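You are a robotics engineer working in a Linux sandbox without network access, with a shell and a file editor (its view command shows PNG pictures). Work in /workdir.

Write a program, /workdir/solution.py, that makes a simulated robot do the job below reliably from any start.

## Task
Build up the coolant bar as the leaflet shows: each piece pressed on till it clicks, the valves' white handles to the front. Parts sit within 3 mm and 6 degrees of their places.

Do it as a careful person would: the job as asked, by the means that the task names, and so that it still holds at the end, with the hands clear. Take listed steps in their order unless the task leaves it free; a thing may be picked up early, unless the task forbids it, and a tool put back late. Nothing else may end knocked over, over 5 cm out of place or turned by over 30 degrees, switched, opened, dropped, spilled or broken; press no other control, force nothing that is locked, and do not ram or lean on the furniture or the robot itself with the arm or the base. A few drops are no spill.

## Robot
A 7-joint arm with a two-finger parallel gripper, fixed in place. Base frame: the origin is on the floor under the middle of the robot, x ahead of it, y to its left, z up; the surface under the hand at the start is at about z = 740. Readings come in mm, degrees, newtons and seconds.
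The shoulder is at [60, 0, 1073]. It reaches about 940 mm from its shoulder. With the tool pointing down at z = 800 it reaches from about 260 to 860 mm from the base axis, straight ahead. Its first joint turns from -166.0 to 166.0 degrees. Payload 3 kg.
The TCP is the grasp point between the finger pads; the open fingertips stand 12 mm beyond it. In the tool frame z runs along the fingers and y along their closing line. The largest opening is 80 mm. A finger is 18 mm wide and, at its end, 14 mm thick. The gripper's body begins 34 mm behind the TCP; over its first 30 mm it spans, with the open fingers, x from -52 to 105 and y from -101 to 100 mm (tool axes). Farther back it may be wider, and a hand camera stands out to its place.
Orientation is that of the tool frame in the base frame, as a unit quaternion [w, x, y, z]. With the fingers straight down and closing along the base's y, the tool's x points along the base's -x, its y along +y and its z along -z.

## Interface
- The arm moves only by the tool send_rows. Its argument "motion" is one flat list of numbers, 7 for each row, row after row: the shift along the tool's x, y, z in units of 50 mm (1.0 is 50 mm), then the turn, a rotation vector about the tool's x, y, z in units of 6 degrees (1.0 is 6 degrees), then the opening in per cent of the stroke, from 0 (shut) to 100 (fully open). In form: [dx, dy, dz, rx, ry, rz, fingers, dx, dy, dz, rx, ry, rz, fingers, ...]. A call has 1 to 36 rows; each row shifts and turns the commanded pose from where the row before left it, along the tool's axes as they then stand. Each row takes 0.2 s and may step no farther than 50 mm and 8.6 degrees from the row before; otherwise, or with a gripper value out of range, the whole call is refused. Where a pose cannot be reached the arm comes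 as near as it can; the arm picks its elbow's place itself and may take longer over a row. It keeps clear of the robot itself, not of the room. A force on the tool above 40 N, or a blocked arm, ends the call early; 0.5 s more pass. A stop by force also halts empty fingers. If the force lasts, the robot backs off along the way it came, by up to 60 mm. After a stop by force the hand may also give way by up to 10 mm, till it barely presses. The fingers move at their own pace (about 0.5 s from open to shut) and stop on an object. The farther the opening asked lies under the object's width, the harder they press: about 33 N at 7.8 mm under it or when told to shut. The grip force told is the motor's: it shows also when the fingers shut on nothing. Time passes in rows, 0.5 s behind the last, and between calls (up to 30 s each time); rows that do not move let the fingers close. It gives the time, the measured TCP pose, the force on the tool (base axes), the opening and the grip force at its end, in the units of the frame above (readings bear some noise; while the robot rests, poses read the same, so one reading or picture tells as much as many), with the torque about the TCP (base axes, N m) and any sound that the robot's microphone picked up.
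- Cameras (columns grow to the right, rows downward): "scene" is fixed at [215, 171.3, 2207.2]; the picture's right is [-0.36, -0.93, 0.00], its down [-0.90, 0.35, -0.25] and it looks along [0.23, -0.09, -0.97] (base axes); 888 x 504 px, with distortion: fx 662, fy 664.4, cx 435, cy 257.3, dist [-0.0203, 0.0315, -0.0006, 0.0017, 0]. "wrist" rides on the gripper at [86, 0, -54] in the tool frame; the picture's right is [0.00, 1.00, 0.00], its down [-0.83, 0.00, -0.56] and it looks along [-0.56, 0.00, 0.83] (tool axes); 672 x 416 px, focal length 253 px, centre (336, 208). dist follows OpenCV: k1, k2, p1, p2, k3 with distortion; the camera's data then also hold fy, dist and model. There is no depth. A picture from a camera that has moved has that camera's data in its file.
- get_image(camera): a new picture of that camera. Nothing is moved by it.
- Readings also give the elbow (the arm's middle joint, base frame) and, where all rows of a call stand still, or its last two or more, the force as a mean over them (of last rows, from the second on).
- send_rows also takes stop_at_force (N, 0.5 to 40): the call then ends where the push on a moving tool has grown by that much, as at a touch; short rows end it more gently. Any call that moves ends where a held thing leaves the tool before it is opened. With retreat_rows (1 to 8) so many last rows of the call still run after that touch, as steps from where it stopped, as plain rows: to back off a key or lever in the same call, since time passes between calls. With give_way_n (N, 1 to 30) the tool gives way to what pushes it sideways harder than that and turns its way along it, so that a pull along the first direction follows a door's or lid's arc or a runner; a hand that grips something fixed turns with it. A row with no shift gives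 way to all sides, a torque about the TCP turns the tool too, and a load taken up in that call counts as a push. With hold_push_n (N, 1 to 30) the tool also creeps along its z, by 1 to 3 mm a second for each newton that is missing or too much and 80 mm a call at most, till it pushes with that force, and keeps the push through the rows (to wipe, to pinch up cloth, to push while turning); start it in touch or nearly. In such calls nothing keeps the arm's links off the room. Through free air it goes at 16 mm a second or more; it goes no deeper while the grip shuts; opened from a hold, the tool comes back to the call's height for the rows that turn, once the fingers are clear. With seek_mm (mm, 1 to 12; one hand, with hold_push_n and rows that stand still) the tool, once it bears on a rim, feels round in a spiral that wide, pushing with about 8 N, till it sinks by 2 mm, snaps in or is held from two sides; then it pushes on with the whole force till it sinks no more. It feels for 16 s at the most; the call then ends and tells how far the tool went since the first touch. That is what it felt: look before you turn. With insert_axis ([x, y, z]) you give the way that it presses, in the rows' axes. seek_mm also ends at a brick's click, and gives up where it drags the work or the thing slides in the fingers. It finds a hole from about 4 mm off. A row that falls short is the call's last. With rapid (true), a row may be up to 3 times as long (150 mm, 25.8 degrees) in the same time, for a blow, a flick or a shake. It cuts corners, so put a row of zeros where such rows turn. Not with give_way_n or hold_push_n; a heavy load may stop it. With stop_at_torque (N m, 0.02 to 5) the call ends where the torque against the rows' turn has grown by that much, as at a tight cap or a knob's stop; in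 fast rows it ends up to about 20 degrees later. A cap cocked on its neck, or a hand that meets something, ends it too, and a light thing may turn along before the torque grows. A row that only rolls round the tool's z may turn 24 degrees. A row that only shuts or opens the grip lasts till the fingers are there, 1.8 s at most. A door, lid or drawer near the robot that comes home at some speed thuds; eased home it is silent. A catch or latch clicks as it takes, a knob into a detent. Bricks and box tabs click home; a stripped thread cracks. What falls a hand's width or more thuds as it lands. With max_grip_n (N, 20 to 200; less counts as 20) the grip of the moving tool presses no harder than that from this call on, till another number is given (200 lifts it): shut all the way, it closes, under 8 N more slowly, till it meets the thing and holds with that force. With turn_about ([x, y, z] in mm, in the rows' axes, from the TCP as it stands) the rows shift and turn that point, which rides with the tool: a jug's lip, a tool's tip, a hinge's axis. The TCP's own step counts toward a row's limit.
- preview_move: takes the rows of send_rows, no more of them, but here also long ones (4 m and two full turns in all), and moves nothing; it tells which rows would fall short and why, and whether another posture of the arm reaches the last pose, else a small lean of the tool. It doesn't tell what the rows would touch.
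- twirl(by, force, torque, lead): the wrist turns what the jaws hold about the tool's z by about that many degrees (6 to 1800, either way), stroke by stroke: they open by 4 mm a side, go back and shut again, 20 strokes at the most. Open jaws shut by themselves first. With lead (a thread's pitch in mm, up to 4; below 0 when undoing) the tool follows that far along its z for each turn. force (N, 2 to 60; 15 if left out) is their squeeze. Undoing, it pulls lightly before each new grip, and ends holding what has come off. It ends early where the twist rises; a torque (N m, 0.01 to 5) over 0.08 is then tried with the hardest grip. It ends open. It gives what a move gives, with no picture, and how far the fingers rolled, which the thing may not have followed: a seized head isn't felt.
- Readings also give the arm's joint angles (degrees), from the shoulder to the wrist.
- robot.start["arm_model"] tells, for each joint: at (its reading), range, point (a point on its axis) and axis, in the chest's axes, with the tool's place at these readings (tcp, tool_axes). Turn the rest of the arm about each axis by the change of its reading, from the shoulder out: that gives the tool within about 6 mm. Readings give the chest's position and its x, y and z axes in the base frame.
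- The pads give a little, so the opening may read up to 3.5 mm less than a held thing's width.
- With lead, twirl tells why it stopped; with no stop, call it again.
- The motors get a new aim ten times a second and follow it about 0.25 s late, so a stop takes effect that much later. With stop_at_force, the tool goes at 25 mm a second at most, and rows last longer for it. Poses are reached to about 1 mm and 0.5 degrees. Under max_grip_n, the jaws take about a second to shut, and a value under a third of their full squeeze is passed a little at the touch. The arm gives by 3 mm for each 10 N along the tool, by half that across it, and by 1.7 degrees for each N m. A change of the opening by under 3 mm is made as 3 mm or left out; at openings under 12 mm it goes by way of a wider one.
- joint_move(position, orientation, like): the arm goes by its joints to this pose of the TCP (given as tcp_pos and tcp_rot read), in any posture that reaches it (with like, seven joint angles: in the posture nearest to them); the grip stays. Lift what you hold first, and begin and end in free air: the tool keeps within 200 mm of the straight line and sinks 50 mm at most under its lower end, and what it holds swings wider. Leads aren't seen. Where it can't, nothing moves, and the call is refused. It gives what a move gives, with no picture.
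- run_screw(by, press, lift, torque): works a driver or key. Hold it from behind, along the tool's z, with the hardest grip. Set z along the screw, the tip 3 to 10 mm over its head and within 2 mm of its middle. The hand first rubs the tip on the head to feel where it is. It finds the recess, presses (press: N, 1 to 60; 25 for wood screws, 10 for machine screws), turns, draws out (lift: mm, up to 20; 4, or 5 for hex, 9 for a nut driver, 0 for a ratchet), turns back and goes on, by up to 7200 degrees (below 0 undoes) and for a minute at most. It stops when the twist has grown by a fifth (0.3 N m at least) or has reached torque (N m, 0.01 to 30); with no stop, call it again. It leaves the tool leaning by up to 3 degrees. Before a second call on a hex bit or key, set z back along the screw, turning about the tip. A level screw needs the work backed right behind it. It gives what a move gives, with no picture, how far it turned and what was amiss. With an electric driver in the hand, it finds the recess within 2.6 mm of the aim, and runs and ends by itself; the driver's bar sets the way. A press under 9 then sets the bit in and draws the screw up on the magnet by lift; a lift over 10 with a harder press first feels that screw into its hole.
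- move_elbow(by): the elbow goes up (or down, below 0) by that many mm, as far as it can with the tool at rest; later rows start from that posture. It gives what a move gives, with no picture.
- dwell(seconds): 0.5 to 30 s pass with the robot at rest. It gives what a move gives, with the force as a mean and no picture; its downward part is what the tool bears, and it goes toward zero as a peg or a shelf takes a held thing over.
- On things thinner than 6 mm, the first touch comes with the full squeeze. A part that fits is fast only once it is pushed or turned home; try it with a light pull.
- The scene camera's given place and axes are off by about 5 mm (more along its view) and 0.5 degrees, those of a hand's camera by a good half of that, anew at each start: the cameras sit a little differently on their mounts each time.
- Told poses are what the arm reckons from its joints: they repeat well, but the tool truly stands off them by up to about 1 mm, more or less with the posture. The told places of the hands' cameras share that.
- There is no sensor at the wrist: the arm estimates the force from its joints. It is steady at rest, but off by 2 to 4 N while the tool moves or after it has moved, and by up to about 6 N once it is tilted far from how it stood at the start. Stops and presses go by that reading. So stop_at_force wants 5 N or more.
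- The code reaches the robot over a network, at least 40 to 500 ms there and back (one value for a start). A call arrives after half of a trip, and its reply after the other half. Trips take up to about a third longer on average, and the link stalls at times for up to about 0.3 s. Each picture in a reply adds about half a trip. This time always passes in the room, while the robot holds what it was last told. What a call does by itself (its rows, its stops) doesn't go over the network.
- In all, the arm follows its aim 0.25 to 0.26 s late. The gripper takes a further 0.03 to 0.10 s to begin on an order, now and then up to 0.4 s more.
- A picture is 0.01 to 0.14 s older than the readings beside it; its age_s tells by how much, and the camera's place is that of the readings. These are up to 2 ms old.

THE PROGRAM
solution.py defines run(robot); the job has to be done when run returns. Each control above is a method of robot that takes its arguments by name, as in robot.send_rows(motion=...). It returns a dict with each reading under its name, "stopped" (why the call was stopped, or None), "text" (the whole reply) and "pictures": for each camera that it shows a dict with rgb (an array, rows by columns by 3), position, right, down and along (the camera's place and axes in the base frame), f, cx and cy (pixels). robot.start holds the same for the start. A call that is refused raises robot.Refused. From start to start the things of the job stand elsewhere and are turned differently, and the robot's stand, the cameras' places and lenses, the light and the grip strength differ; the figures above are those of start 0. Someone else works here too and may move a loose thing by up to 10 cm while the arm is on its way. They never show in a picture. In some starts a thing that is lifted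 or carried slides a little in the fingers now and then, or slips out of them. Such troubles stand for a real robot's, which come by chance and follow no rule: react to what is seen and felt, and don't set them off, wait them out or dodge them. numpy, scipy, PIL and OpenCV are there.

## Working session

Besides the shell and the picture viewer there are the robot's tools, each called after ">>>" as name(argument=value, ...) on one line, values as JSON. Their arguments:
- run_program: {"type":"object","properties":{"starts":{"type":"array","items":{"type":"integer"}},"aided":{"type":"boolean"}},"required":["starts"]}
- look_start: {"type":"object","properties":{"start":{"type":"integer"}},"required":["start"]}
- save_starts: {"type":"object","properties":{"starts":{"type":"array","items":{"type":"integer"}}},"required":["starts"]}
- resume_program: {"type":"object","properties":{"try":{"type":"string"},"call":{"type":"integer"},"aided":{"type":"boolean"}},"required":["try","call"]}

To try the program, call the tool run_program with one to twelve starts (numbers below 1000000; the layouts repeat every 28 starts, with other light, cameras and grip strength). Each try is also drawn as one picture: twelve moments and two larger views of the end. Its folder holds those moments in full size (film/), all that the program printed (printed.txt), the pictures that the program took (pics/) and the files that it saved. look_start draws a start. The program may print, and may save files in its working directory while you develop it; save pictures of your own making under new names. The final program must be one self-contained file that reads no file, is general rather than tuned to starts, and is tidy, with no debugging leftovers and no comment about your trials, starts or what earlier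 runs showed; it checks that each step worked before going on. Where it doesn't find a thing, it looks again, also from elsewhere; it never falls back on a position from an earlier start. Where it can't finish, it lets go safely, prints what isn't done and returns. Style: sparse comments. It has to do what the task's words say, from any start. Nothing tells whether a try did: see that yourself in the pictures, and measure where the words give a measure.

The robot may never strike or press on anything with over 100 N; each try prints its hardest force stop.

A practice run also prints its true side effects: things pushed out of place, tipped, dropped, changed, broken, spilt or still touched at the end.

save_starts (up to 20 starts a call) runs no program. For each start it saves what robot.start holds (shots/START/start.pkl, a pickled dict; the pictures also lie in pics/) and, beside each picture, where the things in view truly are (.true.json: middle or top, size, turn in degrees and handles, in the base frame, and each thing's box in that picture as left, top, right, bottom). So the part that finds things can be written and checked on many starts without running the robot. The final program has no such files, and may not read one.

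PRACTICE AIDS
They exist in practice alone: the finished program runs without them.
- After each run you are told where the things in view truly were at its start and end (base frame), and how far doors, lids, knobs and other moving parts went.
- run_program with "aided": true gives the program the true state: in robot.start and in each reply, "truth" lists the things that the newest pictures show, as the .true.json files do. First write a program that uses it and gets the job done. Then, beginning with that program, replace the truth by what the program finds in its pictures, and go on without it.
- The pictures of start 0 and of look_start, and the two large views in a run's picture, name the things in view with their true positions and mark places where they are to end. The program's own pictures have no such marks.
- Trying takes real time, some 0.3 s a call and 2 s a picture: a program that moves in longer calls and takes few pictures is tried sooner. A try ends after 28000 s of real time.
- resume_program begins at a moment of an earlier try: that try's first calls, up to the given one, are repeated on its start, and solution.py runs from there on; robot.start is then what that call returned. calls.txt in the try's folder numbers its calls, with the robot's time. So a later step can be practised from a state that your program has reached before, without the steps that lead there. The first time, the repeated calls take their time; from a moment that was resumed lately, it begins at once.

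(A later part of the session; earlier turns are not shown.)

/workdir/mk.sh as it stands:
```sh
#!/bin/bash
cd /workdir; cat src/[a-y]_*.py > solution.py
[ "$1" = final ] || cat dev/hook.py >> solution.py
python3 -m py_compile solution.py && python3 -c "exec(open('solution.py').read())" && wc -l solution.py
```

```bash
cd /workdir && cat src/c_vision.py
```

```text
# ---------------------------------------------------------------- pictures

def chroma(rgb):
    logs = np.log(cv2.GaussianBlur(rgb.astype(np.float32), (0, 0), 0.8) + 3)
    return logs[..., 0] - logs[..., 1], logs[..., 1] - logs[..., 2], logs.mean(-1)


def paint(canvas, outlines, value=1):
    for uv in outlines:
        corners16 = np.round(np.clip(uv, -2000, 3000) * 16).astype(np.int32)
        cv2.fillConvexPoly(canvas, cv2.convexHull(corners16), value, shift=4)
    return canvas


def grown(mask, radius):
    disc = cv2.getStructuringElement(cv2.MORPH_ELLIPSE, (2 * radius + 1,) * 2)
    return cv2.dilate(mask.astype(np.uint8), disc) > 0


def sample(image, uv, smooth=True):
    uv = np.clip(uv, -9, 9999).astype(np.float32)
    return cv2.remap(image, uv, None, cv2.INTER_LINEAR if smooth else cv2.INTER_NEAREST)


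class Lens:
    """What is learned about the hand camera: its colour cast and how it sits on its mount."""

    def __init__(self, rgb):
        a, b, light = chroma(rgb)
        wood = (a > 0.05) & (b > 0.1)
        self.light = np.median(light[wood])
        grey = (light > self.light) & (a < 0.02) & (np.abs(b) < 0.09)
        self.cast = (np.median(a[grey]), np.median(b[grey])) if grey.sum() > 500 else (-0.13, -0.02)
        self.error = np.zeros(6)

    def classify(self, rgb):
        a, b, light = chroma(rgb)
        a, b = a - self.cast[0], b - self.cast[1]
        wood = (a > 0.16) & (b > 0.12) & (a < 0.55) & (b < 0.45)
        light -= np.median(light[wood]) if wood.mean() > 0.1 else self.light
        grey = (a > -0.3) & (np.abs(b - a) < 0.3) & (a + b < np.interp(light, (-1.2, -0.8, -0.2), (0.75, 0.35, 0.26)))
        black = grey & (light < -0.27)
        glints = ~grown(~grown(black, 3), 3) & grey & (light < 0.15)
        tests = {RED: (a > 0.5) & (a - b > 0.42), GREEN: (a < -0.14) & (b > 0.14) & (b - a > 0.42),
                 YELLOW: (b > 0.4) & (b - a > 0.32), BLUE: (b < -0.28) & (a < -0.12) & (a + b < -0.58),
                 BLACK: black | glints, WHITE: grey, WOOD: (a > 0.08) & (b > 0.05) & (a + b < 0.9)}
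        return np.select(list(tests.values()), list(tests), OTHER).astype(np.uint8)


class View:
    """A picture of the hand camera."""

    def __init__(self, picture, width, lens):
        self.lens, self.width, self.shift = lens, width, np.zeros(3)
        axes = np.array([picture[key] for key in ("right", "down", "along")]).T
        self.told = pose(Rotation.from_matrix(axes).as_matrix(), picture["position"])
        self.f, self.centre = picture["f"], np.array([picture["cx"], picture["cy"]]) - 0.5
        self.rgb = cv2.GaussianBlur(picture["rgb"].astype(np.float32), (0, 0), 0.6)
        self.colours = lens.classify(picture["rgb"])
        self.update()
        self.mask_hand()

    @property
    def tool(self):
        return shifted(self.told @ inverse(CAMERA), self.shift)

    def mask_hand(self):
        hand = self.paint([apply(self.tool, V) for V in fingers(self.width)])
        self.labels = np.where(grown(hand, 4 if self.lens.error.any() else 12), UNSEEN, self.colours).astype(np.uint8)
        self.labels[-14:] = UNSEEN

    def update(self):
        self.T = shifted(self.told @ twist(self.lens.error), self.shift)
        self.eye = self.T[:3, 3]
        self.matrix = np.diag([self.f, self.f, 1]) @ inverse(self.T)[:3]

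    def project(self, points):
        P = self.matrix[:, :3] @ points.reshape(-1, 3).T + self.matrix[:, 3:]
        uv = P[:2] / np.maximum(P[2], 1.0) + self.centre[:, None]
        return cv2.transpose(uv).reshape(points.shape[:-1] + (2,))

    def shows(self, point, margin=0):
        uv = self.project(point)
        return ((uv > -margin) & (uv < np.array(self.colours.shape[::-1]) + margin)).all(-1)

    def at(self, points):
        """Colour classes where these points fall."""
        return sample(self.labels, self.project(points), False)

    def paint(self, pieces):
        ahead = [X for X in pieces if ((X - self.eye) @ self.T[:3, 2]).max() > 20]
        return paint(np.zeros(self.colours.shape, np.uint8), [self.project(X) for X in ahead]) > 0

    def silhouette(self, body, colour=None):
        return self.paint([apply(body.T, V) for c, V in body.shape.pieces if colour in (None, c)])

    def clutter(self, point, span, colours, others):
        """Where, round a point, other things stand before it or have one of these colours."""
        pieces, ray = [], unit(point - self.eye)
        for other in others:
            shape = other.shape
            offsets = apply(other.T, shape.centres) - self.eye
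            along = offsets @ ray
            aside = np.linalg.norm(offsets - along[:, None] * ray, axis=1) - np.linalg.norm(shape.halves, axis=1)
            close = aside < (span + 15) * along / np.linalg.norm(point - self.eye)
            if close.any():
                seen, eye = apply(inverse(other.T), np.array([point, self.eye]))
                nearest = np.clip(seen, shape.centres - shape.halves, shape.centres + shape.halves)
                hides = (((eye - nearest) * (seen - nearest)).sum(1) <= 0) | np.isin(shape.colours, colours)
                pieces += [apply(other.T, shape.pieces[i][1]) for i in np.flatnonzero(close & hides)]
        return self.paint(pieces)


def outline(view, body):
    """Points along a body's outline: place, pixel, outward normal and colour."""
    shape = body.shape
    X = apply(body.T, shape.points)
    uv, depth = view.project(X).astype(np.float32), (X - view.eye) @ view.T[:3, 2]
    drawn = [(c, s) for c, s in zip(shape.colours, shape.slices) if c != OTHER and depth[s].min() > 15]
    if not drawn:
        return X[:0], uv[:0], uv[:0], shape.colours[:0]
    hulls = [cv2.convexHull(uv[s], returnPoints=False)[:, 0] + s.start for _, s in drawn]
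    sizes = np.array([len(hull) for hull in hulls])
    firsts = np.cumsum(sizes) - sizes
    tails = np.concatenate(hulls)
    heads = np.roll(tails, -1)
    heads[firsts + sizes - 1] = tails[firsts]
    steps = uv[heads] - uv[tails]
    normals = unit(steps[:, ::-1] * (1, -1))
    lengths = np.hypot(*steps.T)
    run = np.cumsum(lengths)
    along = np.arange(0.5, run[-1], max(2.0, run[-1] / 500))
    side = np.searchsorted(run, along)
    t = ((run[side] - along) / lengths[side])[:, None]
    places, pixels = (A[tails[side]] * t + A[heads[side]] * (1 - t) for A in (X, uv))
    piece = np.searchsorted(firsts, side, "right") - 1
    colours, depths = np.array([c for c, _ in drawn]), np.array([depth[s].mean() for _, s in drawn])
    beyond = normals @ (pixels + normals[side]).T - (uv[tails] * normals).sum(1)[:, None]
    covers = (colours[:, None] == colours[piece]) | (depths[:, None] < depths[piece])
    keep = ~(covers & ~np.logical_or.reduceat(beyond > 0, firsts)).any(0)
    return places[keep], pixels[keep], normals[side][keep], colours[piece][keep]


def edges(view, body, reach, hidden):
    """Outline points, how their pixels move with them, and how far outside them the picture's edge lies."""
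    X, uv, normals, colours = outline(view, body)
    if not len(X):
        return X, X, np.zeros(0)
    offsets = np.arange(-reach - 4, reach + 4.1, 0.5)
    rays = uv[:, None] + offsets[:, None] * normals[:, None]
    labels = np.where(sample(hidden.view(np.uint8), rays, False), UNSEEN, sample(view.labels, rays, False))
    seen = (labels[:, np.abs(offsets) <= 2] != UNSEEN).all(1)
    X, rays, normals, labels, colours = X[seen], rays[seen], normals[seen], labels[seen], colours[seen]
    if not len(X):
        return X, X, np.zeros(0)
    inside = labels == colours[:, None]
    window = np.r_[np.full(6, 1 / 6), np.zeros(9)]
    likely = np.minimum(ndimage.correlate1d(inside * 1.0, window, axis=1),
                        ndimage.correlate1d((~inside & (labels != UNSEEN)) * 1.0, window[::-1], axis=1))
    rgb = np.sqrt(sample(view.rgb, rays) + 4)
    slope = np.linalg.norm(np.gradient(rgb, axis=1), axis=-1)
    crest = slope >= ndimage.maximum_filter1d(slope, 3, axis=1)
    score = crest * (likely > 0.3) * np.sqrt(slope * likely) * (1 - 0.4 * (offsets / (reach + 0.5)) ** 2)
    best = 8 + score[:, 8:-8].argmax(1)
    index = np.arange(len(X))
    near = slope[index[:, None], best[:, None] + np.arange(-3, 4)]
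    near = np.maximum(near - 0.6 * near[:, 3:4], 0) + 1e-9
    miss = np.where(score[index, best] > 0.25, offsets[best] + 0.5 * near @ np.arange(-3, 4) / near.sum(1), np.nan)
    P = (X - view.eye) @ view.T[:3, :3]
    gain = np.column_stack([normals, -(normals * P[:, :2]).sum(1) / P[:, 2]]) * view.f / P[:, 2:]
    return X, gain @ view.T[:3, :3].T, miss


def adjust(views, joints, others=(), reaches=(6, 4, 3, 2, 2), wobble=0.0, calibrate=False):
    """Fits outlines to the pictures, and returns for each body the share of its outline that lies on an edge.

    A joint is a list of bodies, a frame, and how far they may shift and turn together in that frame.
    With wobble the views may shift, and with calibrate the camera's seat is fitted too.
    """
    lens, first = views[0].lens, 6 + 3 * len(views)
    spread = np.concatenate([np.array([3, 3, 4, 0.4, 0.4, 0.4]) * calibrate, np.full(first - 6, wobble)]
                            + [s for _, _, s in joints]) + 1e-5
    x = np.zeros(len(spread))
    if calibrate:
        x[:6] = lens.error
    if wobble:
        x[6:first] = np.concatenate([view.shift for view in views])
    begun = {body: body.T for bodies, _, _ in joints for body in bodies}
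    movers = {body: [k for k, joint in enumerate(joints) if body in joint[0]] for body in begun}
    pairs = [(i, body, view.clutter(body.middle, body.shape.span, [body.shape.colour], set(others) - {body}))
             for body in begun for i, view in enumerate(views) if view.shows(body.middle, 150)]
    for reach in reaches:
        H, g = np.diag(spread ** -2), -x / spread ** 2
        counts = {body: np.zeros(2) for body in begun}
        for i, body, hidden in pairs:
            X, gain, miss = edges(views[i], body, reach, hidden)
            counts[body] += (np.abs(miss) < 1.2).sum(), len(miss)
            X, gain, miss = (a[np.isfinite(miss)] for a in (X, gain, miss))
            J = np.hstack([-levers(X, gain, views[i].T), -gain] + [levers(X, gain, joints[k][1]) for k in movers[body]])
            weight = 1 / (1 + (miss / (0.35 * reach)) ** 2)
            used = np.concatenate([np.r_[:6, 6 + 3 * i:9 + 3 * i]] + [first + 6 * k + np.r_[:6] for k in movers[body]])
            H[np.ix_(used, used)] += J.T @ (J * weight[:, None])
            g[used] += J.T @ (miss * weight)
        x += np.linalg.solve(H, g)
        if calibrate:
            lens.error = x[:6].copy()
        for i, view in enumerate(views):
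            if wobble:
                view.shift = x[6 + 3 * i:9 + 3 * i].copy()
            view.update()
        moves = [frame @ twist(move) @ inverse(frame) for (_, frame, _), move in zip(joints, x[first:].reshape(-1, 6))]
        for body, T in begun.items():
            for k in reversed(movers[body]):
                T = moves[k] @ T
            body.T = T
    return [on / max(seen, 25) for on, seen in counts.values()]


def levers(X, gain, frame):
    return np.hstack([gain @ frame[:3, :3], np.radians(np.cross(X - frame[:3, 3], gain) @ frame[:3, :3])])


def free(body, mm=8, degrees=20):
    return [body], pose(p=body.middle), np.repeat([mm, degrees], 3)


def flat(body, lift=0.3):
    return [body], pose(p=body.T[:3, 3]), np.array([8, 8, lift, 0, 0, 8])
```

```bash
cd /workdir && cat src/d_scene.py
```

```text
# ---------------------------------------------------------------- finding things

CELL = 4.0
SUPPORTS = (BENCH, BENCH + 12)
RESTING = {"cap": (0, 90, 180), "valve": (0, 93), "pipe": (0, 90), "jet": (0, 105), "fan": (0, 104),
           "rose": (0, 82, 180)}


def kind(name):
    return name.split()[-1]


def bench_heading(picture):
    """Roughly where the bench lies, from the fixed camera's picture."""
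    radius, bearing = np.meshgrid(np.arange(250, 1100, 10.0), np.arange(-150, 150, 1.0))
    spots = level(bearing) * radius[..., None]
    P = (spots + BENCH * EZ - picture["position"]) @ np.array([picture[k] for k in ("right", "down", "along")]).T
    a, b, _ = chroma(sample(picture["rgb"], P[..., :2] / P[..., 2:] * picture["f"] + (picture["cx"], picture["cy"])))
    wood = ndimage.binary_opening((a > 0.09) & (b > 0.11), iterations=2)
    if wood.sum() < 300:
        return heading(np.asarray(picture["along"]))
    moments = cv2.moments(cv2.convexHull(spots[wood][:, :2].astype(np.float32)))
    return heading(np.array([moments["m10"], moments["m01"]]))


def laid(shape, R, spot, support):
    """Pose of a shape with its middle over a spot and its lowest point on a support."""
    return pose(R, np.r_[spot[:2] - (R @ shape.middle)[:2], support - (shape.points @ R[2]).min()])


def resting(name):
    """Orientations in which a part comes to rest."""
    found = []
    for tilt in RESTING[kind(name)]:
        upright = tilt % 180 == 0
        spins = (17, 163) if kind(name) == "valve" and not upright else (0,)
        yaws = np.arange(0, 360, 15) if not upright else (0, 60, 120) if name == "fan" else (0,)
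        lie = turn(EX if name == "fan" else EY, tilt)
        found += [turn(EZ, yaw) @ lie @ turn(EZ, spin) for spin in spins for yaw in yaws]
    return np.array(found)


def probes(shape):
    """Points that fill a shape, and points just outside its sides and ends."""
    steps = np.arange(-26, 27, 2.5)
    grid = corners(steps, steps, np.arange(-6, shape.length + 7, 2.5))
    d = shape.distances(grid)[:, [colour == shape.colour for colour, _ in shape.pieces]].min(1)
    pick = np.random.default_rng(0).permutation
    return pick(grid[d < -1.5])[:90], pick(grid[(d > 4) & (d < 7)])[:70]


PROBES = {name: probes(shape) for name, shape in PARTS.items()}


def heap(mask, height, face=None):
    """An obstacle over some cells: their distance map, its top, and a plane that it stays behind."""
    return ndimage.distance_transform_edt(~mask) * CELL - CELL, BENCH + height, face


def leaflet_face(spots):
    """The plane of the leaning leaflet, if these cells end toward the robot in an edge as long as its foot."""
    rim = cv2.approxPolyDP(cv2.convexHull(spots[:, :2].astype(np.float32)), 10, True)[:, 0]
    for a, b in zip(rim, np.roll(rim, 1, 0)):
        normal = level(heading(b - a) + 90)
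        normal *= -np.sign(normal[:2] @ a)
        edge = (spots @ normal).max()
        if 370 < np.linalg.norm(b - a) < 460 and normal[:2] @ unit(a + b) < -0.8 and edge < normal[:2] @ a + 20:
            return np.r_[normal + 0.42 * EZ, -edge - 6 - 0.42 * BENCH] / np.hypot(1, 0.42)
    return None


class Scene:
    """What stands on the bench."""

    def __init__(self, bearing):
        self.centre_on(bearing)
        self.things = {}
        self.mounted = set()
        self.bench = np.ones(self.grid.shape[:2], bool)
        self.heaps = [heap(self.bench, 275)]

    def centre_on(self, bearing):
        steps = np.arange(-860, 860, CELL)
        self.grid = np.stack(np.meshgrid(steps, steps, [0.0], indexing="ij"), -1)[:, :, 0] + 650 * level(bearing)

    def others(self, *names):
        return [body for name, body in self.things.items() if name not in names]

    def cell(self, points):
        index = np.round((points[..., :2] - self.grid[0, 0, :2]) / CELL).astype(int)
        return tuple(np.moveaxis(np.clip(index, 0, len(self.grid) - 1), -1, 0))

    def plane(self, views, height):
        return np.array([view.at(self.grid + height * EZ) for view in views])

    def footprint(self, bodies, margin):
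        canvas = np.zeros(self.bench.shape, np.uint8)
        for body in bodies:
            paint(canvas, [(apply(body.T, V) - self.grid[0, 0])[:, 1::-1] / CELL for _, V in body.shape.pieces])
        return grown(canvas, int(margin / CELL))

    def find_bar(self, views):
        labels = self.plane(views, BENCH + 45)
        seen = np.maximum((labels != UNSEEN).sum(0), 2)
        votes = {c: ndimage.gaussian_filter((labels == c).sum(0) / seen, 2.0) for c in PORTS}
        spots = self.grid[votes[RED] > 0.08]
        yaws = np.arange(0, 360, 1.0)
        places = {c: spots[:, None] + level(yaws) * (x - PORTS[RED]) for c, x in PORTS.items()}
        scores = np.prod([votes[c][self.cell(places[c])] + 0.01 for c in PORTS], 0)
        if scores.size == 0 or scores.max() < 1e-4:
            return False
        i, k = np.unravel_index(scores.argmax(), scores.shape)
        bar = Body(BAR, pose(turn(EZ, yaws[k]), spots[i] - level(yaws[k]) * PORTS[RED] + BENCH * EZ))
        if adjust(views, [flat(bar, 0.5)], reaches=(8, 6, 4, 3, 2, 2), calibrate=True)[0] < 0.35:
            return False
        self.things["bar"] = bar
        return True

    def find_boards(self, views):
        top = self.plane(views, BENCH + 12)
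        bare = (top == WOOD).any(0)
        white = (top == WHITE).sum(0) / np.maximum((top != UNSEEN).sum(0), 1)
        inner = np.where(bare, -1.0, white) * ~self.footprint([self.things["bar"]], 4)
        outer = (self.plane(views, BENCH) == WOOD).any(0) * 1.0
        inner, outer = (image[::2, ::2].astype(np.float32) for image in (inner, outer))
        window = corners(*[np.arange(-18, 19) * 2 * CELL] * 2, (0,))
        for name, shape in BOARDS.items():
            self.things.pop(name, None)
            scores = []
            for yaw in range(0, 180, 4):
                d = (np.abs(window @ turn(EZ, yaw))[:, :2] - shape.halves[0, :2]).max(1).reshape(37, 37)
                fill, rim = d < -3, (d > 3) & (d < 16)
                score = cv2.filter2D(inner, -1, fill / fill.sum()) + cv2.filter2D(outer, -1, rim / rim.sum())
                scores.append((score.max(), yaw, score.argmax()))
            score, yaw, index = max(scores)
            if score < 1.2:
                continue
            spot = self.grid[::2, ::2].reshape(-1, 3)[index] + BENCH * EZ
            tries = [Body(shape, pose(turn(EZ, yaw + quarter), spot)) for quarter in (0, 90)]
            shares = [adjust(views, [flat(body)], self.others(), (8, 6, 4, 2, 2)) for body in tries]
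            self.things[name] = tries[int(np.argmax(shares))]
            inner[self.footprint([self.things[name]], 0)[::2, ::2]] = -1

    def find_heaps(self, views):
        """Marks the bench top, and on it whatever is neither part nor board: tall things and low ones."""
        labels = self.plane(views, BENCH)
        bare = (labels == WOOD).any(0)
        regions, _ = ndimage.label(ndimage.binary_opening(bare, iterations=2))
        largest = regions == np.bincount(regions[regions > 0]).argmax()
        bare &= grown(largest, 4)
        self.bench = ~grown(paint(np.zeros(bare.shape, np.uint8), [np.argwhere(largest)[:, ::-1]]) == 0, 4)
        covered = ~bare & (labels != UNSEEN).any(0) & ~self.footprint(self.others(), 8)
        pale = ndimage.binary_closing((labels == WHITE).any(0), iterations=4)
        far = np.linalg.norm(self.grid, axis=-1) > 480
        tall = ndimage.binary_opening(covered & pale & far, np.ones((13, 13)))
        tall = ndimage.binary_fill_holes(ndimage.binary_dilation(tall, iterations=8, mask=covered))
        low = ndimage.binary_opening(covered & self.bench & ~tall, np.ones((2, 2)))
        regions, count = ndimage.label(tall & self.bench)
        self.bench &= ~tall & (np.linalg.norm(self.grid, axis=-1) < 1080)
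        self.heaps = []
        for region in (regions == i + 1 for i in range(count)):
            face = leaflet_face(self.grid[region])
            if face is not None:
                self.heaps.append(heap(region, 275, face))
                tall &= ~grown(region, 6)
        self.heaps += [heap(mask, height) for mask, height in ((tall, 275), (low, 22)) if mask.any()]

    def evidence(self, view, colour, point, others):
        """For each pixel: +1 if it shows the colour, -1 if it rules the colour out, else 0."""
        labels = view.labels
        weights = (labels == colour).astype(np.float32) - ((labels == WOOD) | (labels == WHITE))
        return weights * ~grown(view.clutter(point, 120, (BLACK, RED, GREEN, YELLOW, BLUE), others), 1)

    def clusters(self, views, colour, others):
        """Groups of bench cells over which the views agree on a colour."""
        hits = np.zeros(self.bench.shape, bool)
        for height in (752, 764, 778):
            labels = self.plane(views, height)
            yes, no = (labels == colour).sum(0), np.isin(labels, (WOOD, WHITE)).sum(0)
            hits |= (yes >= min(2, len(views))) & ((labels == WOOD).sum(0) <= yes // 3) & (no <= yes)
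        fixed = [body for body in others if body.shape is BAR or body.shape.colour == colour]
        hits &= self.bench & ~self.footprint(fixed, 0)
        regions, count = ndimage.label(grown(hits, 2))
        groups = [self.grid[hits & (regions == i + 1)] for i in range(count)]
        return sorted((spots for spots in groups if 6 <= len(spots) < 1500), key=len, reverse=True)[:12]

    def guesses(self, names, views, spots, weights):
        """For each part, the resting poses that best fill what is seen over a group of cells."""
        low = np.r_[spots.min(0)[:2] - 20, BENCH]
        high = np.r_[spots.max(0)[:2] + 20, BENCH + 20 + max(PARTS[name].length for name in names)]
        axes = [np.arange(a, b, 2.5) for a, b in zip(low, high)]
        voxels = np.stack(np.meshgrid(*axes, indexing="ij"), -1)
        votes = np.array([sample(w, view.project(voxels).reshape(len(voxels), -1, 2), False)
                          for view, w in zip(views, weights)]).reshape((-1,) + voxels.shape[:3])
        field = np.pad((votes.sum(0) - (votes < 0).sum(0)) / np.maximum((votes != 0).sum(0), 2), 1, constant_values=-2)
        field = np.maximum(field, -1)

        def read(points):
            index = np.clip(np.round((points - low) / 2.5).astype(int) + 1, 0, np.array(field.shape) - 1)
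            return field[index[..., 0], index[..., 1], index[..., 2]]

        for name in names:
            shape, (fill, rim) = PARTS[name], PROBES[name]
            poses, scores = [], []
            for R, support in itertools.product(resting(name), SUPPORTS):
                T = laid(shape, R, np.zeros(2), support)
                good = spots[read(spots + apply(T, shape.middle)) > -0.3]
                if len(good):
                    score = (read(good[:, None] + apply(T, fill)).mean(1)
                             - 0.5 * np.maximum(read(good[:, None] + apply(T, rim)), 0).mean(1))
                    poses.append(shifted(T, good[score.argmax()]))
                    scores.append(score.max())
            kept = []
            for i in np.argsort(scores)[::-1]:
                if scores[i] < max(-0.05, max(scores) - 0.4):
                    break
                body, upright = Body(shape, poses[i]), abs(poses[i][2, 2]) > 0.9
                if (upright or len(kept) < 5) and all(
                        angle(body.T[:3, 2], k.T[:3, 2]) > 25 or np.linalg.norm(body.middle - k.middle) > 15
                        for k in kept):
                    kept.append(body)
                    yield scores[i] + 0.1 * upright, name, Body(shape, poses[i])

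    def pixels(self, body, views, weights, colour):
        """The evidence under a body's silhouette, and the pixels that it claims."""
        gain, claimed = np.zeros(2), []
        for i, (view, w) in enumerate(zip(views, weights)):
            index = np.flatnonzero(view.silhouette(body, colour))
            values = w.ravel()[index]
            gain += (values > 0).sum(), (values < 0).sum()
            claimed.append(index[values > 0] + i * w.size)
        return gain, np.concatenate(claimed)

    def refine(self, name, body, views, others):
        adjust(views, [free(body)], others, (5, 4, 3))
        if kind(name) in ("valve", "fan"):
            spin(body, views)
        return adjust(views, [free(body, 4, 12)], others, (4, 3, 2, 2))[0]

    def find_parts(self, names, views, near=None):
        """Looks for parts of one colour, anywhere or near a point. Those that aren't seen are struck off."""
        colour, others = PARTS[names[0]].colour, self.others(*names)
        options = {name: [(0.0, None, np.zeros(0, int))] for name in names}
        guesses = []
        for spots in self.clusters(views, colour, others):
            if near is None or np.linalg.norm((spots - near)[:, :2], axis=1).min() < 30:
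                weights = [self.evidence(view, colour, spots.mean(0) + (BENCH + 15) * EZ, others) for view in views]
                guesses += [guess + (weights,) for guess in self.guesses(names, views, spots, weights)]
        for name in names:
            ranked = sorted((guess for guess in guesses if guess[1] == name), key=lambda guess: -guess[0])[:7]
            if near is not None and name in self.things:
                weights = [self.evidence(view, colour, near, others) for view in views]
                ranked.insert(0, (1.0, name, Body(PARTS[name], self.things[name].T), weights))
            for score, _, body, weights in ranked:
                if len(options[name]) > 3 and score < ranked[1][0] - 0.3:
                    break
                share = self.refine(name, body, views, others)
                (yes, no), claimed = self.pixels(body, views, weights, colour)
                sunk = BENCH - apply(body.T, body.shape.points)[:, 2].min()
                if yes > 1.2 * no and share > 0.45 and -30 < sunk < 5:
                    favour = 1.3 if name == "cap" and body.T[2, 2] > 0.85 else 1
                    options[name].append(((yes - no) * share * favour, body, claimed))
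        options = list(options.values())
        total = np.zeros([len(found) for found in options])
        for i, found in enumerate(options):
            total += np.expand_dims([o[0] for o in found], [a for a in range(len(names)) if a != i])
            for k in range(i):
                shared = [[len(np.intersect1d(a[2], b[2], True)) for b in found] for a in options[k]]
                total -= 1.5 * np.expand_dims(shared, [a for a in range(len(names)) if a not in (i, k)])
        for name, found, choice in zip(names, options, np.unravel_index(total.argmax(), total.shape)):
            self.things.pop(name, None)
            if found[choice][1] is not None:
                self.things[name] = found[choice][1]

    def ground(self, name, views):
        """Sets a part that was found near the bench or a board right on it, and fits it again."""
        body = self.things[name]
        X = apply(body.T, body.shape.points)
        lowest = X[X[:, 2].argmin()]
        on_board = any(self.things[n].distance(lowest[None])[0] < 3 for n in BOARDS if n in self.things)
        rise = SUPPORTS[int(on_board and lowest[2] > BENCH + 6)] - lowest[2]
        if abs(rise) < 3.5:
            ray = body.middle - views[-1].eye
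            shift = rise * EZ + rise * (ray - ray[2] * EZ) / min(ray[2], -0.5 * np.linalg.norm(ray))
            body.T = shifted(body.T, shift)
            joint = [body], pose(p=lowest + shift), np.array([2, 2, 0.05, 3, 3, 3])
            adjust(views, [joint], self.others(name), (3, 2, 2))

    def disturbed(self, view, point):
        """Whether a loose thing near a point is no longer where it was."""
        for name, body in self.things.items():
            if name == "bar" or name in self.mounted or np.linalg.norm(body.middle - point) > 130 + body.shape.span:
                continue
            if name in BOARDS:
                top = corners(*[np.linspace(6 - half, half - 6, 12) for half in body.shape.halves[0, :2]], (12,))
                labels = view.at(apply(body.T, top)[None])
                gone, there = (labels == WOOD).sum(), (labels == WHITE).sum() / 6
            else:
                weights = self.evidence(view, body.shape.colour, body.middle, self.others(name))
                votes = sample(weights, view.project(apply(body.T, PROBES[name][0])[None]), False)
                gone, there = (votes < 0).sum() / 2, (votes > 0).sum()
            if gone > max(there, 12):
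                return True
        return False

    def find_all(self, views):
        """Everything but the bar and what is mounted on it. Returns the parts that weren't found."""
        loose = [name for name in PARTS if name not in self.mounted]
        for name in loose:
            self.things.pop(name, None)
        self.find_boards(views)
        self.find_heaps(views)
        for colour in (RED, GREEN, YELLOW, BLUE, BLACK):
            names = [name for name in loose if PARTS[name].colour == colour]
            if names:
                self.find_parts(names, views)
        for name in loose:
            body = self.things.get(name)
            if body is None:
                self.find_parts([name], views)
            elif min(o.distance(apply(body.T, body.shape.points)).min() for o in self.others(name, *BOARDS)) < 15:
                self.find_parts([name], views, body.middle)
        self.find_heaps(views)
        return [name for name in loose if name not in self.things]


def seek(name, poses, views):
    """The one of these poses at which a part best fills its colour in the pictures."""
    colour, (fill, rim), scores = PARTS[name].colour, PROBES[name], np.zeros(len(poses))
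    for view in views:
        inner, outer = view.at(apply(poses, fill)), view.at(apply(poses, rim))
        scores += ((inner == colour) * 1.0 - np.isin(inner, (WOOD, WHITE))).mean(1) - 0.3 * (outer == colour).mean(1)
    return poses[scores.argmax()]


def spin(body, views):
    """Turns a valve or the fan about its axis to where the pictures show its handle or blade."""
    shape = body.shape
    turns = body.T @ pose(turn(EZ, np.arange(0, 360, 6.0)))
    scores = np.zeros(len(turns))
    for view in views:
        if shape.colour == BLUE:
            labels = view.at(apply(turns, corners((-15, -11, 11, 15), (0,), (36, 40, 43))))
            scores += ((labels == BLUE) * 1.0 - np.isin(labels, (WOOD, WHITE))).sum(1)
            continue
        inner = apply(turns, corners((-1.5, 1.5), (-26, -23, -20), (20, 24, 28, 32, 35)))
        rim = apply(turns, np.r_[corners((-3, 3), (-28.4,), (19, 25, 31, 37)), corners((-3, 3), (-25, -19), (16.5, 38.8))])
        core = view.silhouette(body, shape.colour)
        labels, over = view.at(inner), sample(core.view(np.uint8), view.project(inner), False) > 0
        facing = (turns[:, :3, 1] @ unit(body.middle - view.eye) > 0)[:, None]
        scores += np.where(over, facing * ((labels == WHITE) * 1.0 - (labels == shape.colour)), -1.0 * (labels == WOOD)).sum(1)
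        slope = np.hypot(*np.gradient(np.log(view.rgb.mean(-1) + 10)))
        contrast = (np.minimum(slope / 0.05, 1) - 0.5) * ~grown(core, 2) * (view.labels != UNSEEN)
        scores += 2 * sample(contrast.astype(np.float32), view.project(rim)).sum(1)
    body.T = turns[ndimage.gaussian_filter1d(scores, 2, mode="wrap").argmax()]
```

```bash
cd /workdir && cat src/e_plan.py dev/lib.py dev/t_plan.py dev/sub.py && ./mk.sh
```

```text
# ---------------------------------------------------------------- planning

def lattice(x, y, z, step):
    """Points over the faces of a box."""
    P = corners(*[np.linspace(a, b, int(np.ceil((b - a) / step)) + 1) for a, b in (x, y, z)])
    return P[((P == P.min(0)) | (P == P.max(0))).any(1)]


def spheres(radius, *points):
    P = np.concatenate(points)
    return np.column_stack([P, np.full(len(P), radius)])


def carried(T, balls):
    centres = apply(T, balls[..., :3])
    return np.concatenate([centres, np.broadcast_to(balls[..., 3:], centres.shape[:-1] + (1,))], -1)


FINGER = spheres(0, lattice((-9, 9), (0, 14), (-6, 12.5), 4.7), lattice((-9.5, 9.5), (6, 21), (-13, -13), 7.5),
                 lattice((-10.5, 10.5), (10, 26), (-20, -20), 8), lattice((-10.5, 10.5), (1, 27), (-34, -26), 9))
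PALM = np.concatenate([
    spheres(4, lattice((-14.5, 14.5), (-28, 28), (-37, -37), 7.5), lattice((-51, -28), (-15, 15), (-90, -47), 12),
            apply(CAMERA, lattice((-11, 11), (-11, 11), (-22, -2), 11))),
    spheres(9, corners((-10, 0, 10), np.r_[-87:-30:11, 32:88:11], (-41,)), np.linspace((25, 0, -98), (92, 0, -70), 7)),
    spheres(24, corners((0,), np.linspace(-82, 82, 13), (-62,))),
    spheres(40, corners((0,), np.linspace(-74, 74, 7), (-92, -130))),
    spheres(56, corners((0,), (0,), (-150, -190, -230, -270)))])
HAND = np.concatenate([FINGER, FINGER * (1, -1, 1, 1), PALM])
SPREAD = np.outer(np.repeat([0.5, -0.5, 0], [len(FINGER), len(FINGER), len(PALM)]), (0, 1, 0, 0))
ARM = {2: spheres(65, [(82, 0, 0), (0, 0, -80)]), 3: spheres(65, [(-80, 95, 0)]),
       4: np.r_[spheres(62, [(0, 50, 0), (0, 0, -220)]), spheres(48, [(0, 55, -175), (0, 80, -125), (0, 80, -70)])],
       5: spheres(62, [(0, 0, 0), (80, 30, 0), (80, -10, 0)])}
DOWN = np.diag([-1.0, 1.0, -1.0])
FAR, NEAR, LIFT = 115.0, 55.0, 60.0


def hand(opening):
    return HAND + np.multiply.outer(opening, SPREAD)


def hull(shape):
    """Spheres that cover a part."""
    return np.column_stack([shape.centres, np.linalg.norm(shape.halves, axis=1)])


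def backed(T, mm):
    return shifted(T, -np.asarray(mm, float)[..., None] * T[..., :3, 2])


def camera_at(position, bearing, pitch):
    """Tool pose whose camera looks along a bearing, and downward by pitch."""
    R = turn(EZ, bearing) @ turn(EY, pitch - 55.8) @ DOWN
    return pose(R, position - R @ CAMERA[:3, 3])


def vantage(point, bearing, pitch, distance):
    return camera_at(point - distance * turn(EZ, bearing) @ turn(EY, pitch) @ EX, bearing, pitch)


def keyed(name):
    return kind(name) in ("valve", "fan")


def seats(name):
    """Where a part can be gripped: the height on its axis, the width there, the spins that fit, and a cost."""
    length = PARTS[name].length
    ball = (length - 6.6, 18.6, None, 0.8)
    more = {"cap": [(10.5, 25.3, None, 0.5)], "rose": [(33.5, 33.4, None, 0)], "fan": [(34, 7.6, (0, 180), 0)],
            "valve": [(28, 22.4, np.r_[60:121:15, 240:301:15], 0), ball], "jet": [(10.5, 25.3, None, 0.5)],
            "pipe": [(6.5 + rise, 25.3, None, rise / 150) for rise in np.arange(PITCH, length - 25, PITCH)] + [ball]}
    return [(6.5, 25.3, None, 0)] + more[kind(name)]


def strain(Q, T):
    """How awkward postures are: near a stop, twisted or nearly singular."""
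    rest = np.array([heading(T[:3, 3]), 0, 0, 110, 0, 70, -45])
    stops = ((2 * Q - JOINT_LOW - JOINT_HIGH) / (JOINT_HIGH - JOINT_LOW)) ** 10
    comfort = ((Q - rest) / 100) ** 2 * (0.4, 0.1, 0.4, 0.1, 0.2, 0.1, 0.05)
    weakest = np.linalg.svd(jacobian(link_frames(Q)), compute_uv=False)[:, -1]
    return (2 * stops + comfort).sum(1) + (0.12 / weakest) ** 2


def slant(rows, width):
    """Cost of tool poses, given by their third rows, for leaning; infinite where the hand would meet the bench."""
    tilt, cant = np.degrees(np.arccos(np.clip(-rows[:, 2], -1, 1))), np.degrees(np.arcsin(np.clip(rows[:, 1], -1, 1)))
    costs = np.where((tilt < 100) & (np.abs(cant) < 38), 0.7 * (tilt / 45) ** 2 + (cant / 20) ** 2, np.inf)
    able, balls = np.flatnonzero(np.isfinite(costs)), hand(width)
    lowest = (rows[able, :3] @ balls[:, :3].T - balls[:, 3]).min(1) + rows[able, 3]
    costs[able[lowest < BENCH + 0.8]] = np.inf
    return costs


def tightness(room):
    return np.where(room > 0.8, 2.5 * np.exp(-room / 2.5), np.inf)


@dataclass
class Stance:
    """A tool pose at a part, with the postures backed off from it and lifted from it."""
    T: np.ndarray
    back: np.ndarray
    up: np.ndarray
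    cost: float


@dataclass
class Plan:
    """How to take a part (grip is the tool's pose in the part's frame) and where to bring it."""
    grip: np.ndarray
    width: float
    opening: float
    start: Stance
    end: Stance
    cost: float


class Planner:
    def __init__(self, scene, arm):
        self.scene, self.arm, self.random = scene, arm, np.random.default_rng(0)

    def room(self, balls, bodies, cap=12.0):
        """Least gap between sets of spheres and their surroundings, up to a cap."""
        P, r = balls[..., :3].reshape(-1, 3), balls[..., 3].ravel()
        column = np.hypot(P[:, 0] - SHOULDER[0], P[:, 1]) - 130 + 3 * np.maximum(P[:, 2] - SHOULDER[2] - 70, 0)
        gap = np.minimum(P[:, 2] - BENCH, column)
        for distance, top, face in self.scene.heaps:
            low = np.flatnonzero(P[:, 2] - r < top + cap)
            away = np.maximum(distance[self.scene.cell(P[low])], P[low, 2] - top)
            gap[low] = np.minimum(gap[low], away if face is None else np.maximum(away, P[low] @ face[:3] + face[3]))
        centre = (P.min(0) + P.max(0)) / 2
        extent = np.linalg.norm(P.max(0) - centre) + r.max() + cap
        for body in bodies:
            if np.linalg.norm(body.middle - centre) < extent + body.shape.span:
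                X = apply(body.T, body.shape.points)
                near = np.flatnonzero(P[:, 2] - r < X[:, 2].max() + cap)
                outside = np.maximum(X.min(0) - P[near], P[near] - X.max(0)).max(1)
                near = near[outside < r[near] + cap]
                gap[near] = np.minimum(gap[near], body.distance(P[near]))
        return np.minimum((gap - r).reshape(balls.shape[:-1]).min(-1), cap)

    def arm_room(self, Q, bodies):
        frames = link_frames(Q)
        return self.room(np.concatenate([carried(frames[i], balls) for i, balls in ARM.items()], -2), bodies, 60)

    def posture(self, T, paths, bodies):
        """The easiest posture at T from which the arm can follow these paths: its cost, itself and the paths' ends."""
        Q = postures(T)
        if len(Q):
            room = self.arm_room(Q, bodies)
            costs = strain(Q, T) + 2 * np.exp(-room.clip(0) / 15) + 0.1 * (((Q - self.arm.q) / 100) ** 2).sum(1)
            costs[room < 10] = np.inf
            for i in np.argsort(costs)[:13:4]:
                if costs[i] < 14:
                    tracks = [follow(Q[i], path) for path in paths]
                    if all(t is not None and self.arm_room(t, bodies).min() > 10 for t in tracks):
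                        return costs[i], Q[i], [track[-1] for track in tracks]
        return None

    def stance(self, T, width, opening, part, bodies, onward=None):
        """Checks that the hand can come to T, leave it upward or backward, and go on to another pose."""
        backs, ups = line(T, backed(T, FAR), 12), line(T, shifted(T, LIFT * EZ), 12)
        paths = [backs[1::2], ups] if onward is None else [backs[1::2], line(T, onward, 10, 8)]
        room = min(self.room(carried(backs, hand(opening)), bodies + [part]).min(),
                   self.room(carried(paths[1], hand(width)), bodies).min())
        found = room > 0.8 and self.posture(T, paths, bodies + [part])
        if not found:
            return None
        return Stance(T, *found[2], found[0] + 0.5 * tightness(room))

    def holds(self, name, goals):
        """Ways to hold a part where it is, each as cost, tool pose, grip, width and opening."""
        body, bodies, found = self.scene.things[name], self.scene.others(name), []
        lies = np.unique(np.array([T[2] for _, T in goals]).round(2), axis=0)
        fees = [min(c for c, T in goals if np.abs(T[2] - lie).max() < 0.011) for lie in lies]
        for height, width, spins, cost in seats(name):
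            if spins is None:
                spins = heading(body.T[2, :2]) + np.arange(0, 360, 15 if abs(body.T[2, 2]) > 0.7 else 7.5)
            spin, lean, depth = corners(spins, np.arange(-180, 180, 7.5), (3, 6, 8.5)).T
            grips = backed(pose(turn(EZ, spin) @ turn(EY, lean) @ DOWN, height * EZ), depth)
            tools = body.T @ grips
            grips = grips if keyed(name) else pose(turn(EZ, -spin)) @ grips
            costs = cost + 0.7 * ((depth - 3) / 5.5) ** 2 + np.interp(lean, (0, 40, 110, 130), (0, 1.5, 1.5, 0))
            costs += slant(tools[:, 2], width)
            keep = np.flatnonzero(np.isfinite(costs))
            costs[keep] += np.min([fee + slant(lie @ grips[keep], width) for fee, lie in zip(fees, lies)], 0)
            keep = np.flatnonzero(np.isfinite(costs))
            _, first, same = np.unique(grips[keep].round(2).reshape(-1, 16), axis=0, return_index=True,
                                       return_inverse=True)
            own = np.array([body.shape.distances(balls[:, :3]).min(1) - balls[:, 3]
                            for balls in carried(grips[keep[first]], hand(width))]).reshape(len(first), len(HAND))
            pads, palm = own[:, :-len(PALM)].min(1), own[:, -len(PALM):].min(1)
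            costs[keep] += np.where(pads > -0.9, tightness(palm), np.inf)[same.ravel()]
            keep = np.flatnonzero(np.isfinite(costs))
            for batch in (keep[i:i + 150] for i in range(0, len(keep), 150)):
                for gap, extra in ((5.5, 0), (2.8, 0.8)):
                    room = self.room(carried(tools[batch], hand(width + 2 * gap)), bodies, 9)
                    found += [(c, tools[i], grips[i], width, width + 2 * gap)
                              for c, i in zip(costs[batch] + extra + tightness(room), batch) if np.isfinite(c)]
        return found

    def landing(self, name, grip, width, opening, goals):
        """The best of these (cost, pose) goals for a part in the hand."""
        bodies = self.scene.others(name)
        places = np.array([T for _, T in goals])
        costs = np.array([c for c, _ in goals]) + slant((places @ grip)[:, 2], width)
        able = np.flatnonzero(np.isfinite(costs))
        if len(able):
            costs[able] += tightness(self.room(carried(places[able] @ grip, hand(opening)), bodies)) - costs.min()
        best = None
        for i in np.argsort(costs):
            if costs[i] + 0.8 > (best.cost if best else 30):
                break
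            stance = self.stance(places[i] @ grip, width, opening, Body(PARTS[name], places[i]), bodies)
            if stance:
                stance.cost += costs[i]
                best = stance if best is None or stance.cost < best.cost else best
        return best

    def parking(self, name):
        """Goals on a free stretch of the bench, from which a part is easy to take."""
        scene, goals = self.scene, []
        space = ndimage.distance_transform_edt(scene.bench & ~scene.footprint(scene.others(name), 0)) * CELL
        aside = np.abs(wrap(heading(scene.grid) - heading(scene.things["bar"].middle)))
        merit = np.minimum(space, 110) - 0.3 * np.abs(np.linalg.norm(scene.grid, axis=-1) - 520) - 0.3 * aside
        for _ in range(2):
            spot = scene.grid.reshape(-1, 3)[merit.argmax()]
            merit[np.linalg.norm(scene.grid - spot, axis=-1) < 130] = -np.inf
            for R in resting(name):
                if R[2, 2] > 0.9 and PARTS[name].length < 110:
                    goals += [(0, laid(PARTS[name], turn(EZ, yaw), spot, BENCH)) for yaw in range(0, 360, 30)]
                elif abs(R[2, 2]) < 0.9:
                    cost = 2 + 3 * (angle(R[:, 2], -spot) / 90) ** 2
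                    for flip in (0,) if kind(name) == "valve" else (0, 180):
                        goals.append((cost, laid(PARTS[name], R @ turn(EZ, flip), spot, BENCH)))
        return goals

    def plan(self, name, goals=None, nudge=None, like=None, shun=()):
        """A way to bring a part to one of the goals, or, with nudge, to move it by that much without lifting it."""
        part, bodies = self.scene.things[name], self.scene.others(name)
        holds = self.holds(name, goals or [(0, nudge @ part.T)])
        if not holds:
            return None
        tools, costs = np.array([h[1] for h in holds]), np.array([h[0] for h in holds])

        def alike(T, mm, degrees):
            return ((np.linalg.norm(tools[:, :3, 3] - T[:3, 3], axis=1) < mm)
                    & (angle(tools[:, :3, 2], T[:3, 2]) < degrees) & (angle(tools[:, :3, 0], T[:3, 0]) < degrees))

        if like is not None:
            costs -= 2.0 * alike(like, 12, 12)
        for T in shun:
            costs += 3.0 * alike(T, 15, 25)
        best, landings, done, budget = None, {}, np.zeros(len(holds), bool), 600
        for i in np.argsort(costs):
            _, T, grip, width, opening = holds[i]
            key = (grip.round(2).tobytes(), opening)
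            if budget < 0 or best and costs[i] + 1.5 > best.cost:
                break
            if done[i] or landings.get(key, True) is None:
                continue
            start = end = self.stance(T, width, opening, part, bodies, None if nudge is None else nudge @ T)
            budget -= 1
            if start and nudge is None:
                if key not in landings:
                    landings[key] = self.landing(name, grip, width, opening, goals)
                    budget -= 8
                end = landings[key]
            if start and end:
                cost = costs[i] + start.cost + (end.cost if nudge is None else 0)
                if best is None or cost < best.cost:
                    best = Plan(grip, width, opening, start, end, cost)
                done |= alike(T, 12, 10)
                budget -= 50
        return best

    def route(self, start, goal, balls, bodies):
        """Postures that lead from one posture to another, clear of everything."""
        def rooms(Q):
            tools = tool_pose(Q)
            return np.minimum(self.room(carried(tools, balls), bodies, 30), self.arm_room(Q, bodies)), tools[:, :3, 3]

        ends, places = rooms(np.array([start, goal]))

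        def clear(a, b):
            room, at = rooms(np.linspace(a, b, int(np.abs(b - a).max() / 2) + 2))
            needed = (ends - 2 + 0.12 * np.linalg.norm(at[:, None] - places, axis=-1)).min(1)
            return (room > np.minimum(needed, 26)).all()

        def raised(q, effort):
            T = tool_pose(q)
            rise = 55 * EZ - self.random.uniform(0, 45) * level(heading(T[:3, 3]) + self.random.normal(0, 50))
            track = follow(q, line(T, shifted(T, effort * rise), 40))
            if track is not None:
                return track[-1]
            change = effort * (np.array([0, -9, 0, 4, 0, 0, 0]) + self.random.normal(0, 2, 7))
            return np.clip(q + change, JOINT_LOW + 5, JOINT_HIGH - 5)

        if clear(start, goal):
            return [goal]
        firsts, lasts = [[start]], [[goal]]
        for effort in np.minimum(np.arange(1, 20, 0.5), 5):
            for mine, theirs in ((firsts, lasts), (lasts, firsts)):
                branch = mine[self.random.integers(len(mine)) if effort > 3 else 0]
                via = raised(branch[-1], effort * self.random.uniform(0.5, 1.2))
                if clear(branch[-1], via):
                    mine.append(branch + [via])
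                    for other in theirs[:1] + theirs[1:][-2:]:
                        if clear(via, other[-1]):
                            stops = mine[-1] + other[::-1]
                            return (stops if mine is firsts else stops[::-1])[1:]
        raise Trouble("no clear way for the arm")
import glob,pickle,time,sys
for f in sorted(glob.glob('/workdir/src/[a-y]_*.py')): exec(compile(open(f).read(),f,'exec'))
np.set_printoptions(precision=1,suppress=True,linewidth=170)
def survey_data(s):
    f=glob.glob(f'/workdir/runs/0[01][09]_start{s}/shots.pkl')[0]
    S=pickle.load(open(f,'rb')); T={}
    for o in S:
        for t in o['truth']: T.setdefault(t['name'],t)
    return S,T
SURVEYED=[0,1,2,3,4,5,6,7,8,9,10,11,12,14,17]
PAL=np.array([(60,0,60),(255,0,255),(90,130,170),(255,255,255),(0,0,0),(0,0,255),(0,200,0),(0,255,255),(255,80,0)],np.uint8)
def tile(ims,cols,path='/workdir/v/m.png'):
    ims=list(ims)
    while len(ims)%cols: ims.append(ims[0]*0)
    cv2.imwrite(path,np.vstack([np.hstack(ims[i:i+cols]) for i in range(0,len(ims),cols)]))
def overlay(view,bodies,z=1,centre=None,half=None):
    im=view.rgb[:,:,::-1].clip(0,255).astype(np.uint8); o=np.zeros(2)
    if centre is not None:
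        c=view.project(centre).round(); im=cv2.getRectSubPix(im,(2*half+1,2*half+1),tuple(map(float,c))); o=c-half
    im=cv2.resize(im,None,fx=z,fy=z,interpolation=cv2.INTER_CUBIC)
    for b in bodies:
        for p in outline(view,b)[1]:
            q=((p-o+.5)*z-.5).round().astype(int)
            if abs(q).max()<5000: cv2.circle(im,tuple(map(int,q)),int(z>3),(255,0,255),-1)
    return im
exec(open('/workdir/dev/t_find.py').read().split("if __name__")[0])
STACKS = {BLACK: ["cap"], RED: ["red valve", "long pipe", "jet"], GREEN: ["green valve", "short pipe", "fan"], YELLOW: ["yellow valve", "medium pipe", "rose"]}
ORDER=["cap","red valve","green valve","yellow valve","short pipe","medium pipe","long pipe","fan","rose","jet"]
class FakeArm: q=np.array([0,0,0,110,0,70,-45.])
def load(s):
    th,err,heaps,bench,g0=pickle.load(open(f'/workdir/v/sc{s}.pkl','rb'))
    sc=Scene(0); sc.grid=sc.grid-sc.grid[0,0]+g0; sc.heaps,sc.bench=heaps,bench
    sc.things={n:Body({**PARTS,**BOARDS,'bar':BAR}[n],P) for n,P in th.items()}
    for n in PARTS:
        b=sc.things[n]; low=apply(b.T,b.shape.points)[:,2].min()
        if low<BENCH+3: b.T=shifted(b.T,EZ*(BENCH-low))
    return sc
STAGE=dict(zip(ORDER,[0,1,1,1,2,2,2,3,3,3]))
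def ideal(sc,name):
    c=[c for c,s in STACKS.items() if name in s][0]; st=STACKS[c]
    return sc.things['bar'].T@pose(p=(PORTS[c],0,PORT_HEIGHT+sum(PARTS[n].length-11.8 for n in st[:st.index(name)])))
def goals(sc,name):
    per={'valve':360,'fan':180}.get(kind(name),15)
    return [(1.5*(y%per!=0),ideal(sc,name)@pose(turn(EZ,y))) for y in range(0,360,15)]
if __name__=='__main__':
  for s in map(int,sys.argv[1:]) if sys.argv[1:] else SURVEYED:
    sc=load(s); pl=Planner(sc,FakeArm); out=[]; t00=time.time()
    todo=list(ORDER)
    while todo:
        t0=time.time()
        for n in [m for m in todo if STAGE[m]==STAGE[todo[0]]]:
            p=pl.plan(n,goals(sc,n))
            if p: break
        todo.remove(n); b=sc.things[n]
        if p is None: 
            txt=f'{n} NONE t{angle(b.T[:3,2],EZ):.0f}'
            for tag,s2 in (('now',sc),('early',load(s))):
                p2=Planner(s2,FakeArm); r=p2.plan(n,p2.parking(n))
                if r:
                    s2.things[n].T=r.end.T@inverse(r.grip); old=b.T; b.T=s2.things[n].T; p3=pl.plan(n,goals(sc,n))
                    txt+=f' {tag} {r.cost:.1f}->'+(f'{p3.cost:.1f}' if p3 else 'X'); break
            else: txt+=f' STUCK h{len(p2.holds(n,p2.parking(n)))}'
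            out.append(txt)
        else:
            lean=np.degrees(np.arctan2(p.grip[2,0],-p.grip[2,2])); az=heading(sc.things['bar'].T[:3,:3].T@p.end.T[:3,2])
            try: r=pl.route(p.start.up,p.end.up,np.r_[hand(p.width),carried(inverse(p.grip),hull(PARTS[n]))],sc.others(n))
            except Trouble: r='NOROUTE'
            if p.cost>16.5 or len(r)>5: out.append(f'{n[:3]} c{p.cost:.1f}({p.start.cost:.1f},{p.end.cost:.1f}) l{lean:.0f} w{p.width:.0f} z{p.grip[2,3]:.0f} az{az:.0f}'+(' v'*(len(r)-1)))
        b.T=ideal(sc,n)
    print(s,f'{time.time()-t00:.0f}s','; '.join(out),flush=True)
def sub(f,*pairs):
    s=open(f).read()
    for a,b in pairs:
        assert a in s,(f,a)
        s=s.replace(a,b)
    open(f,'w').write(s)
1791 solution.py
```

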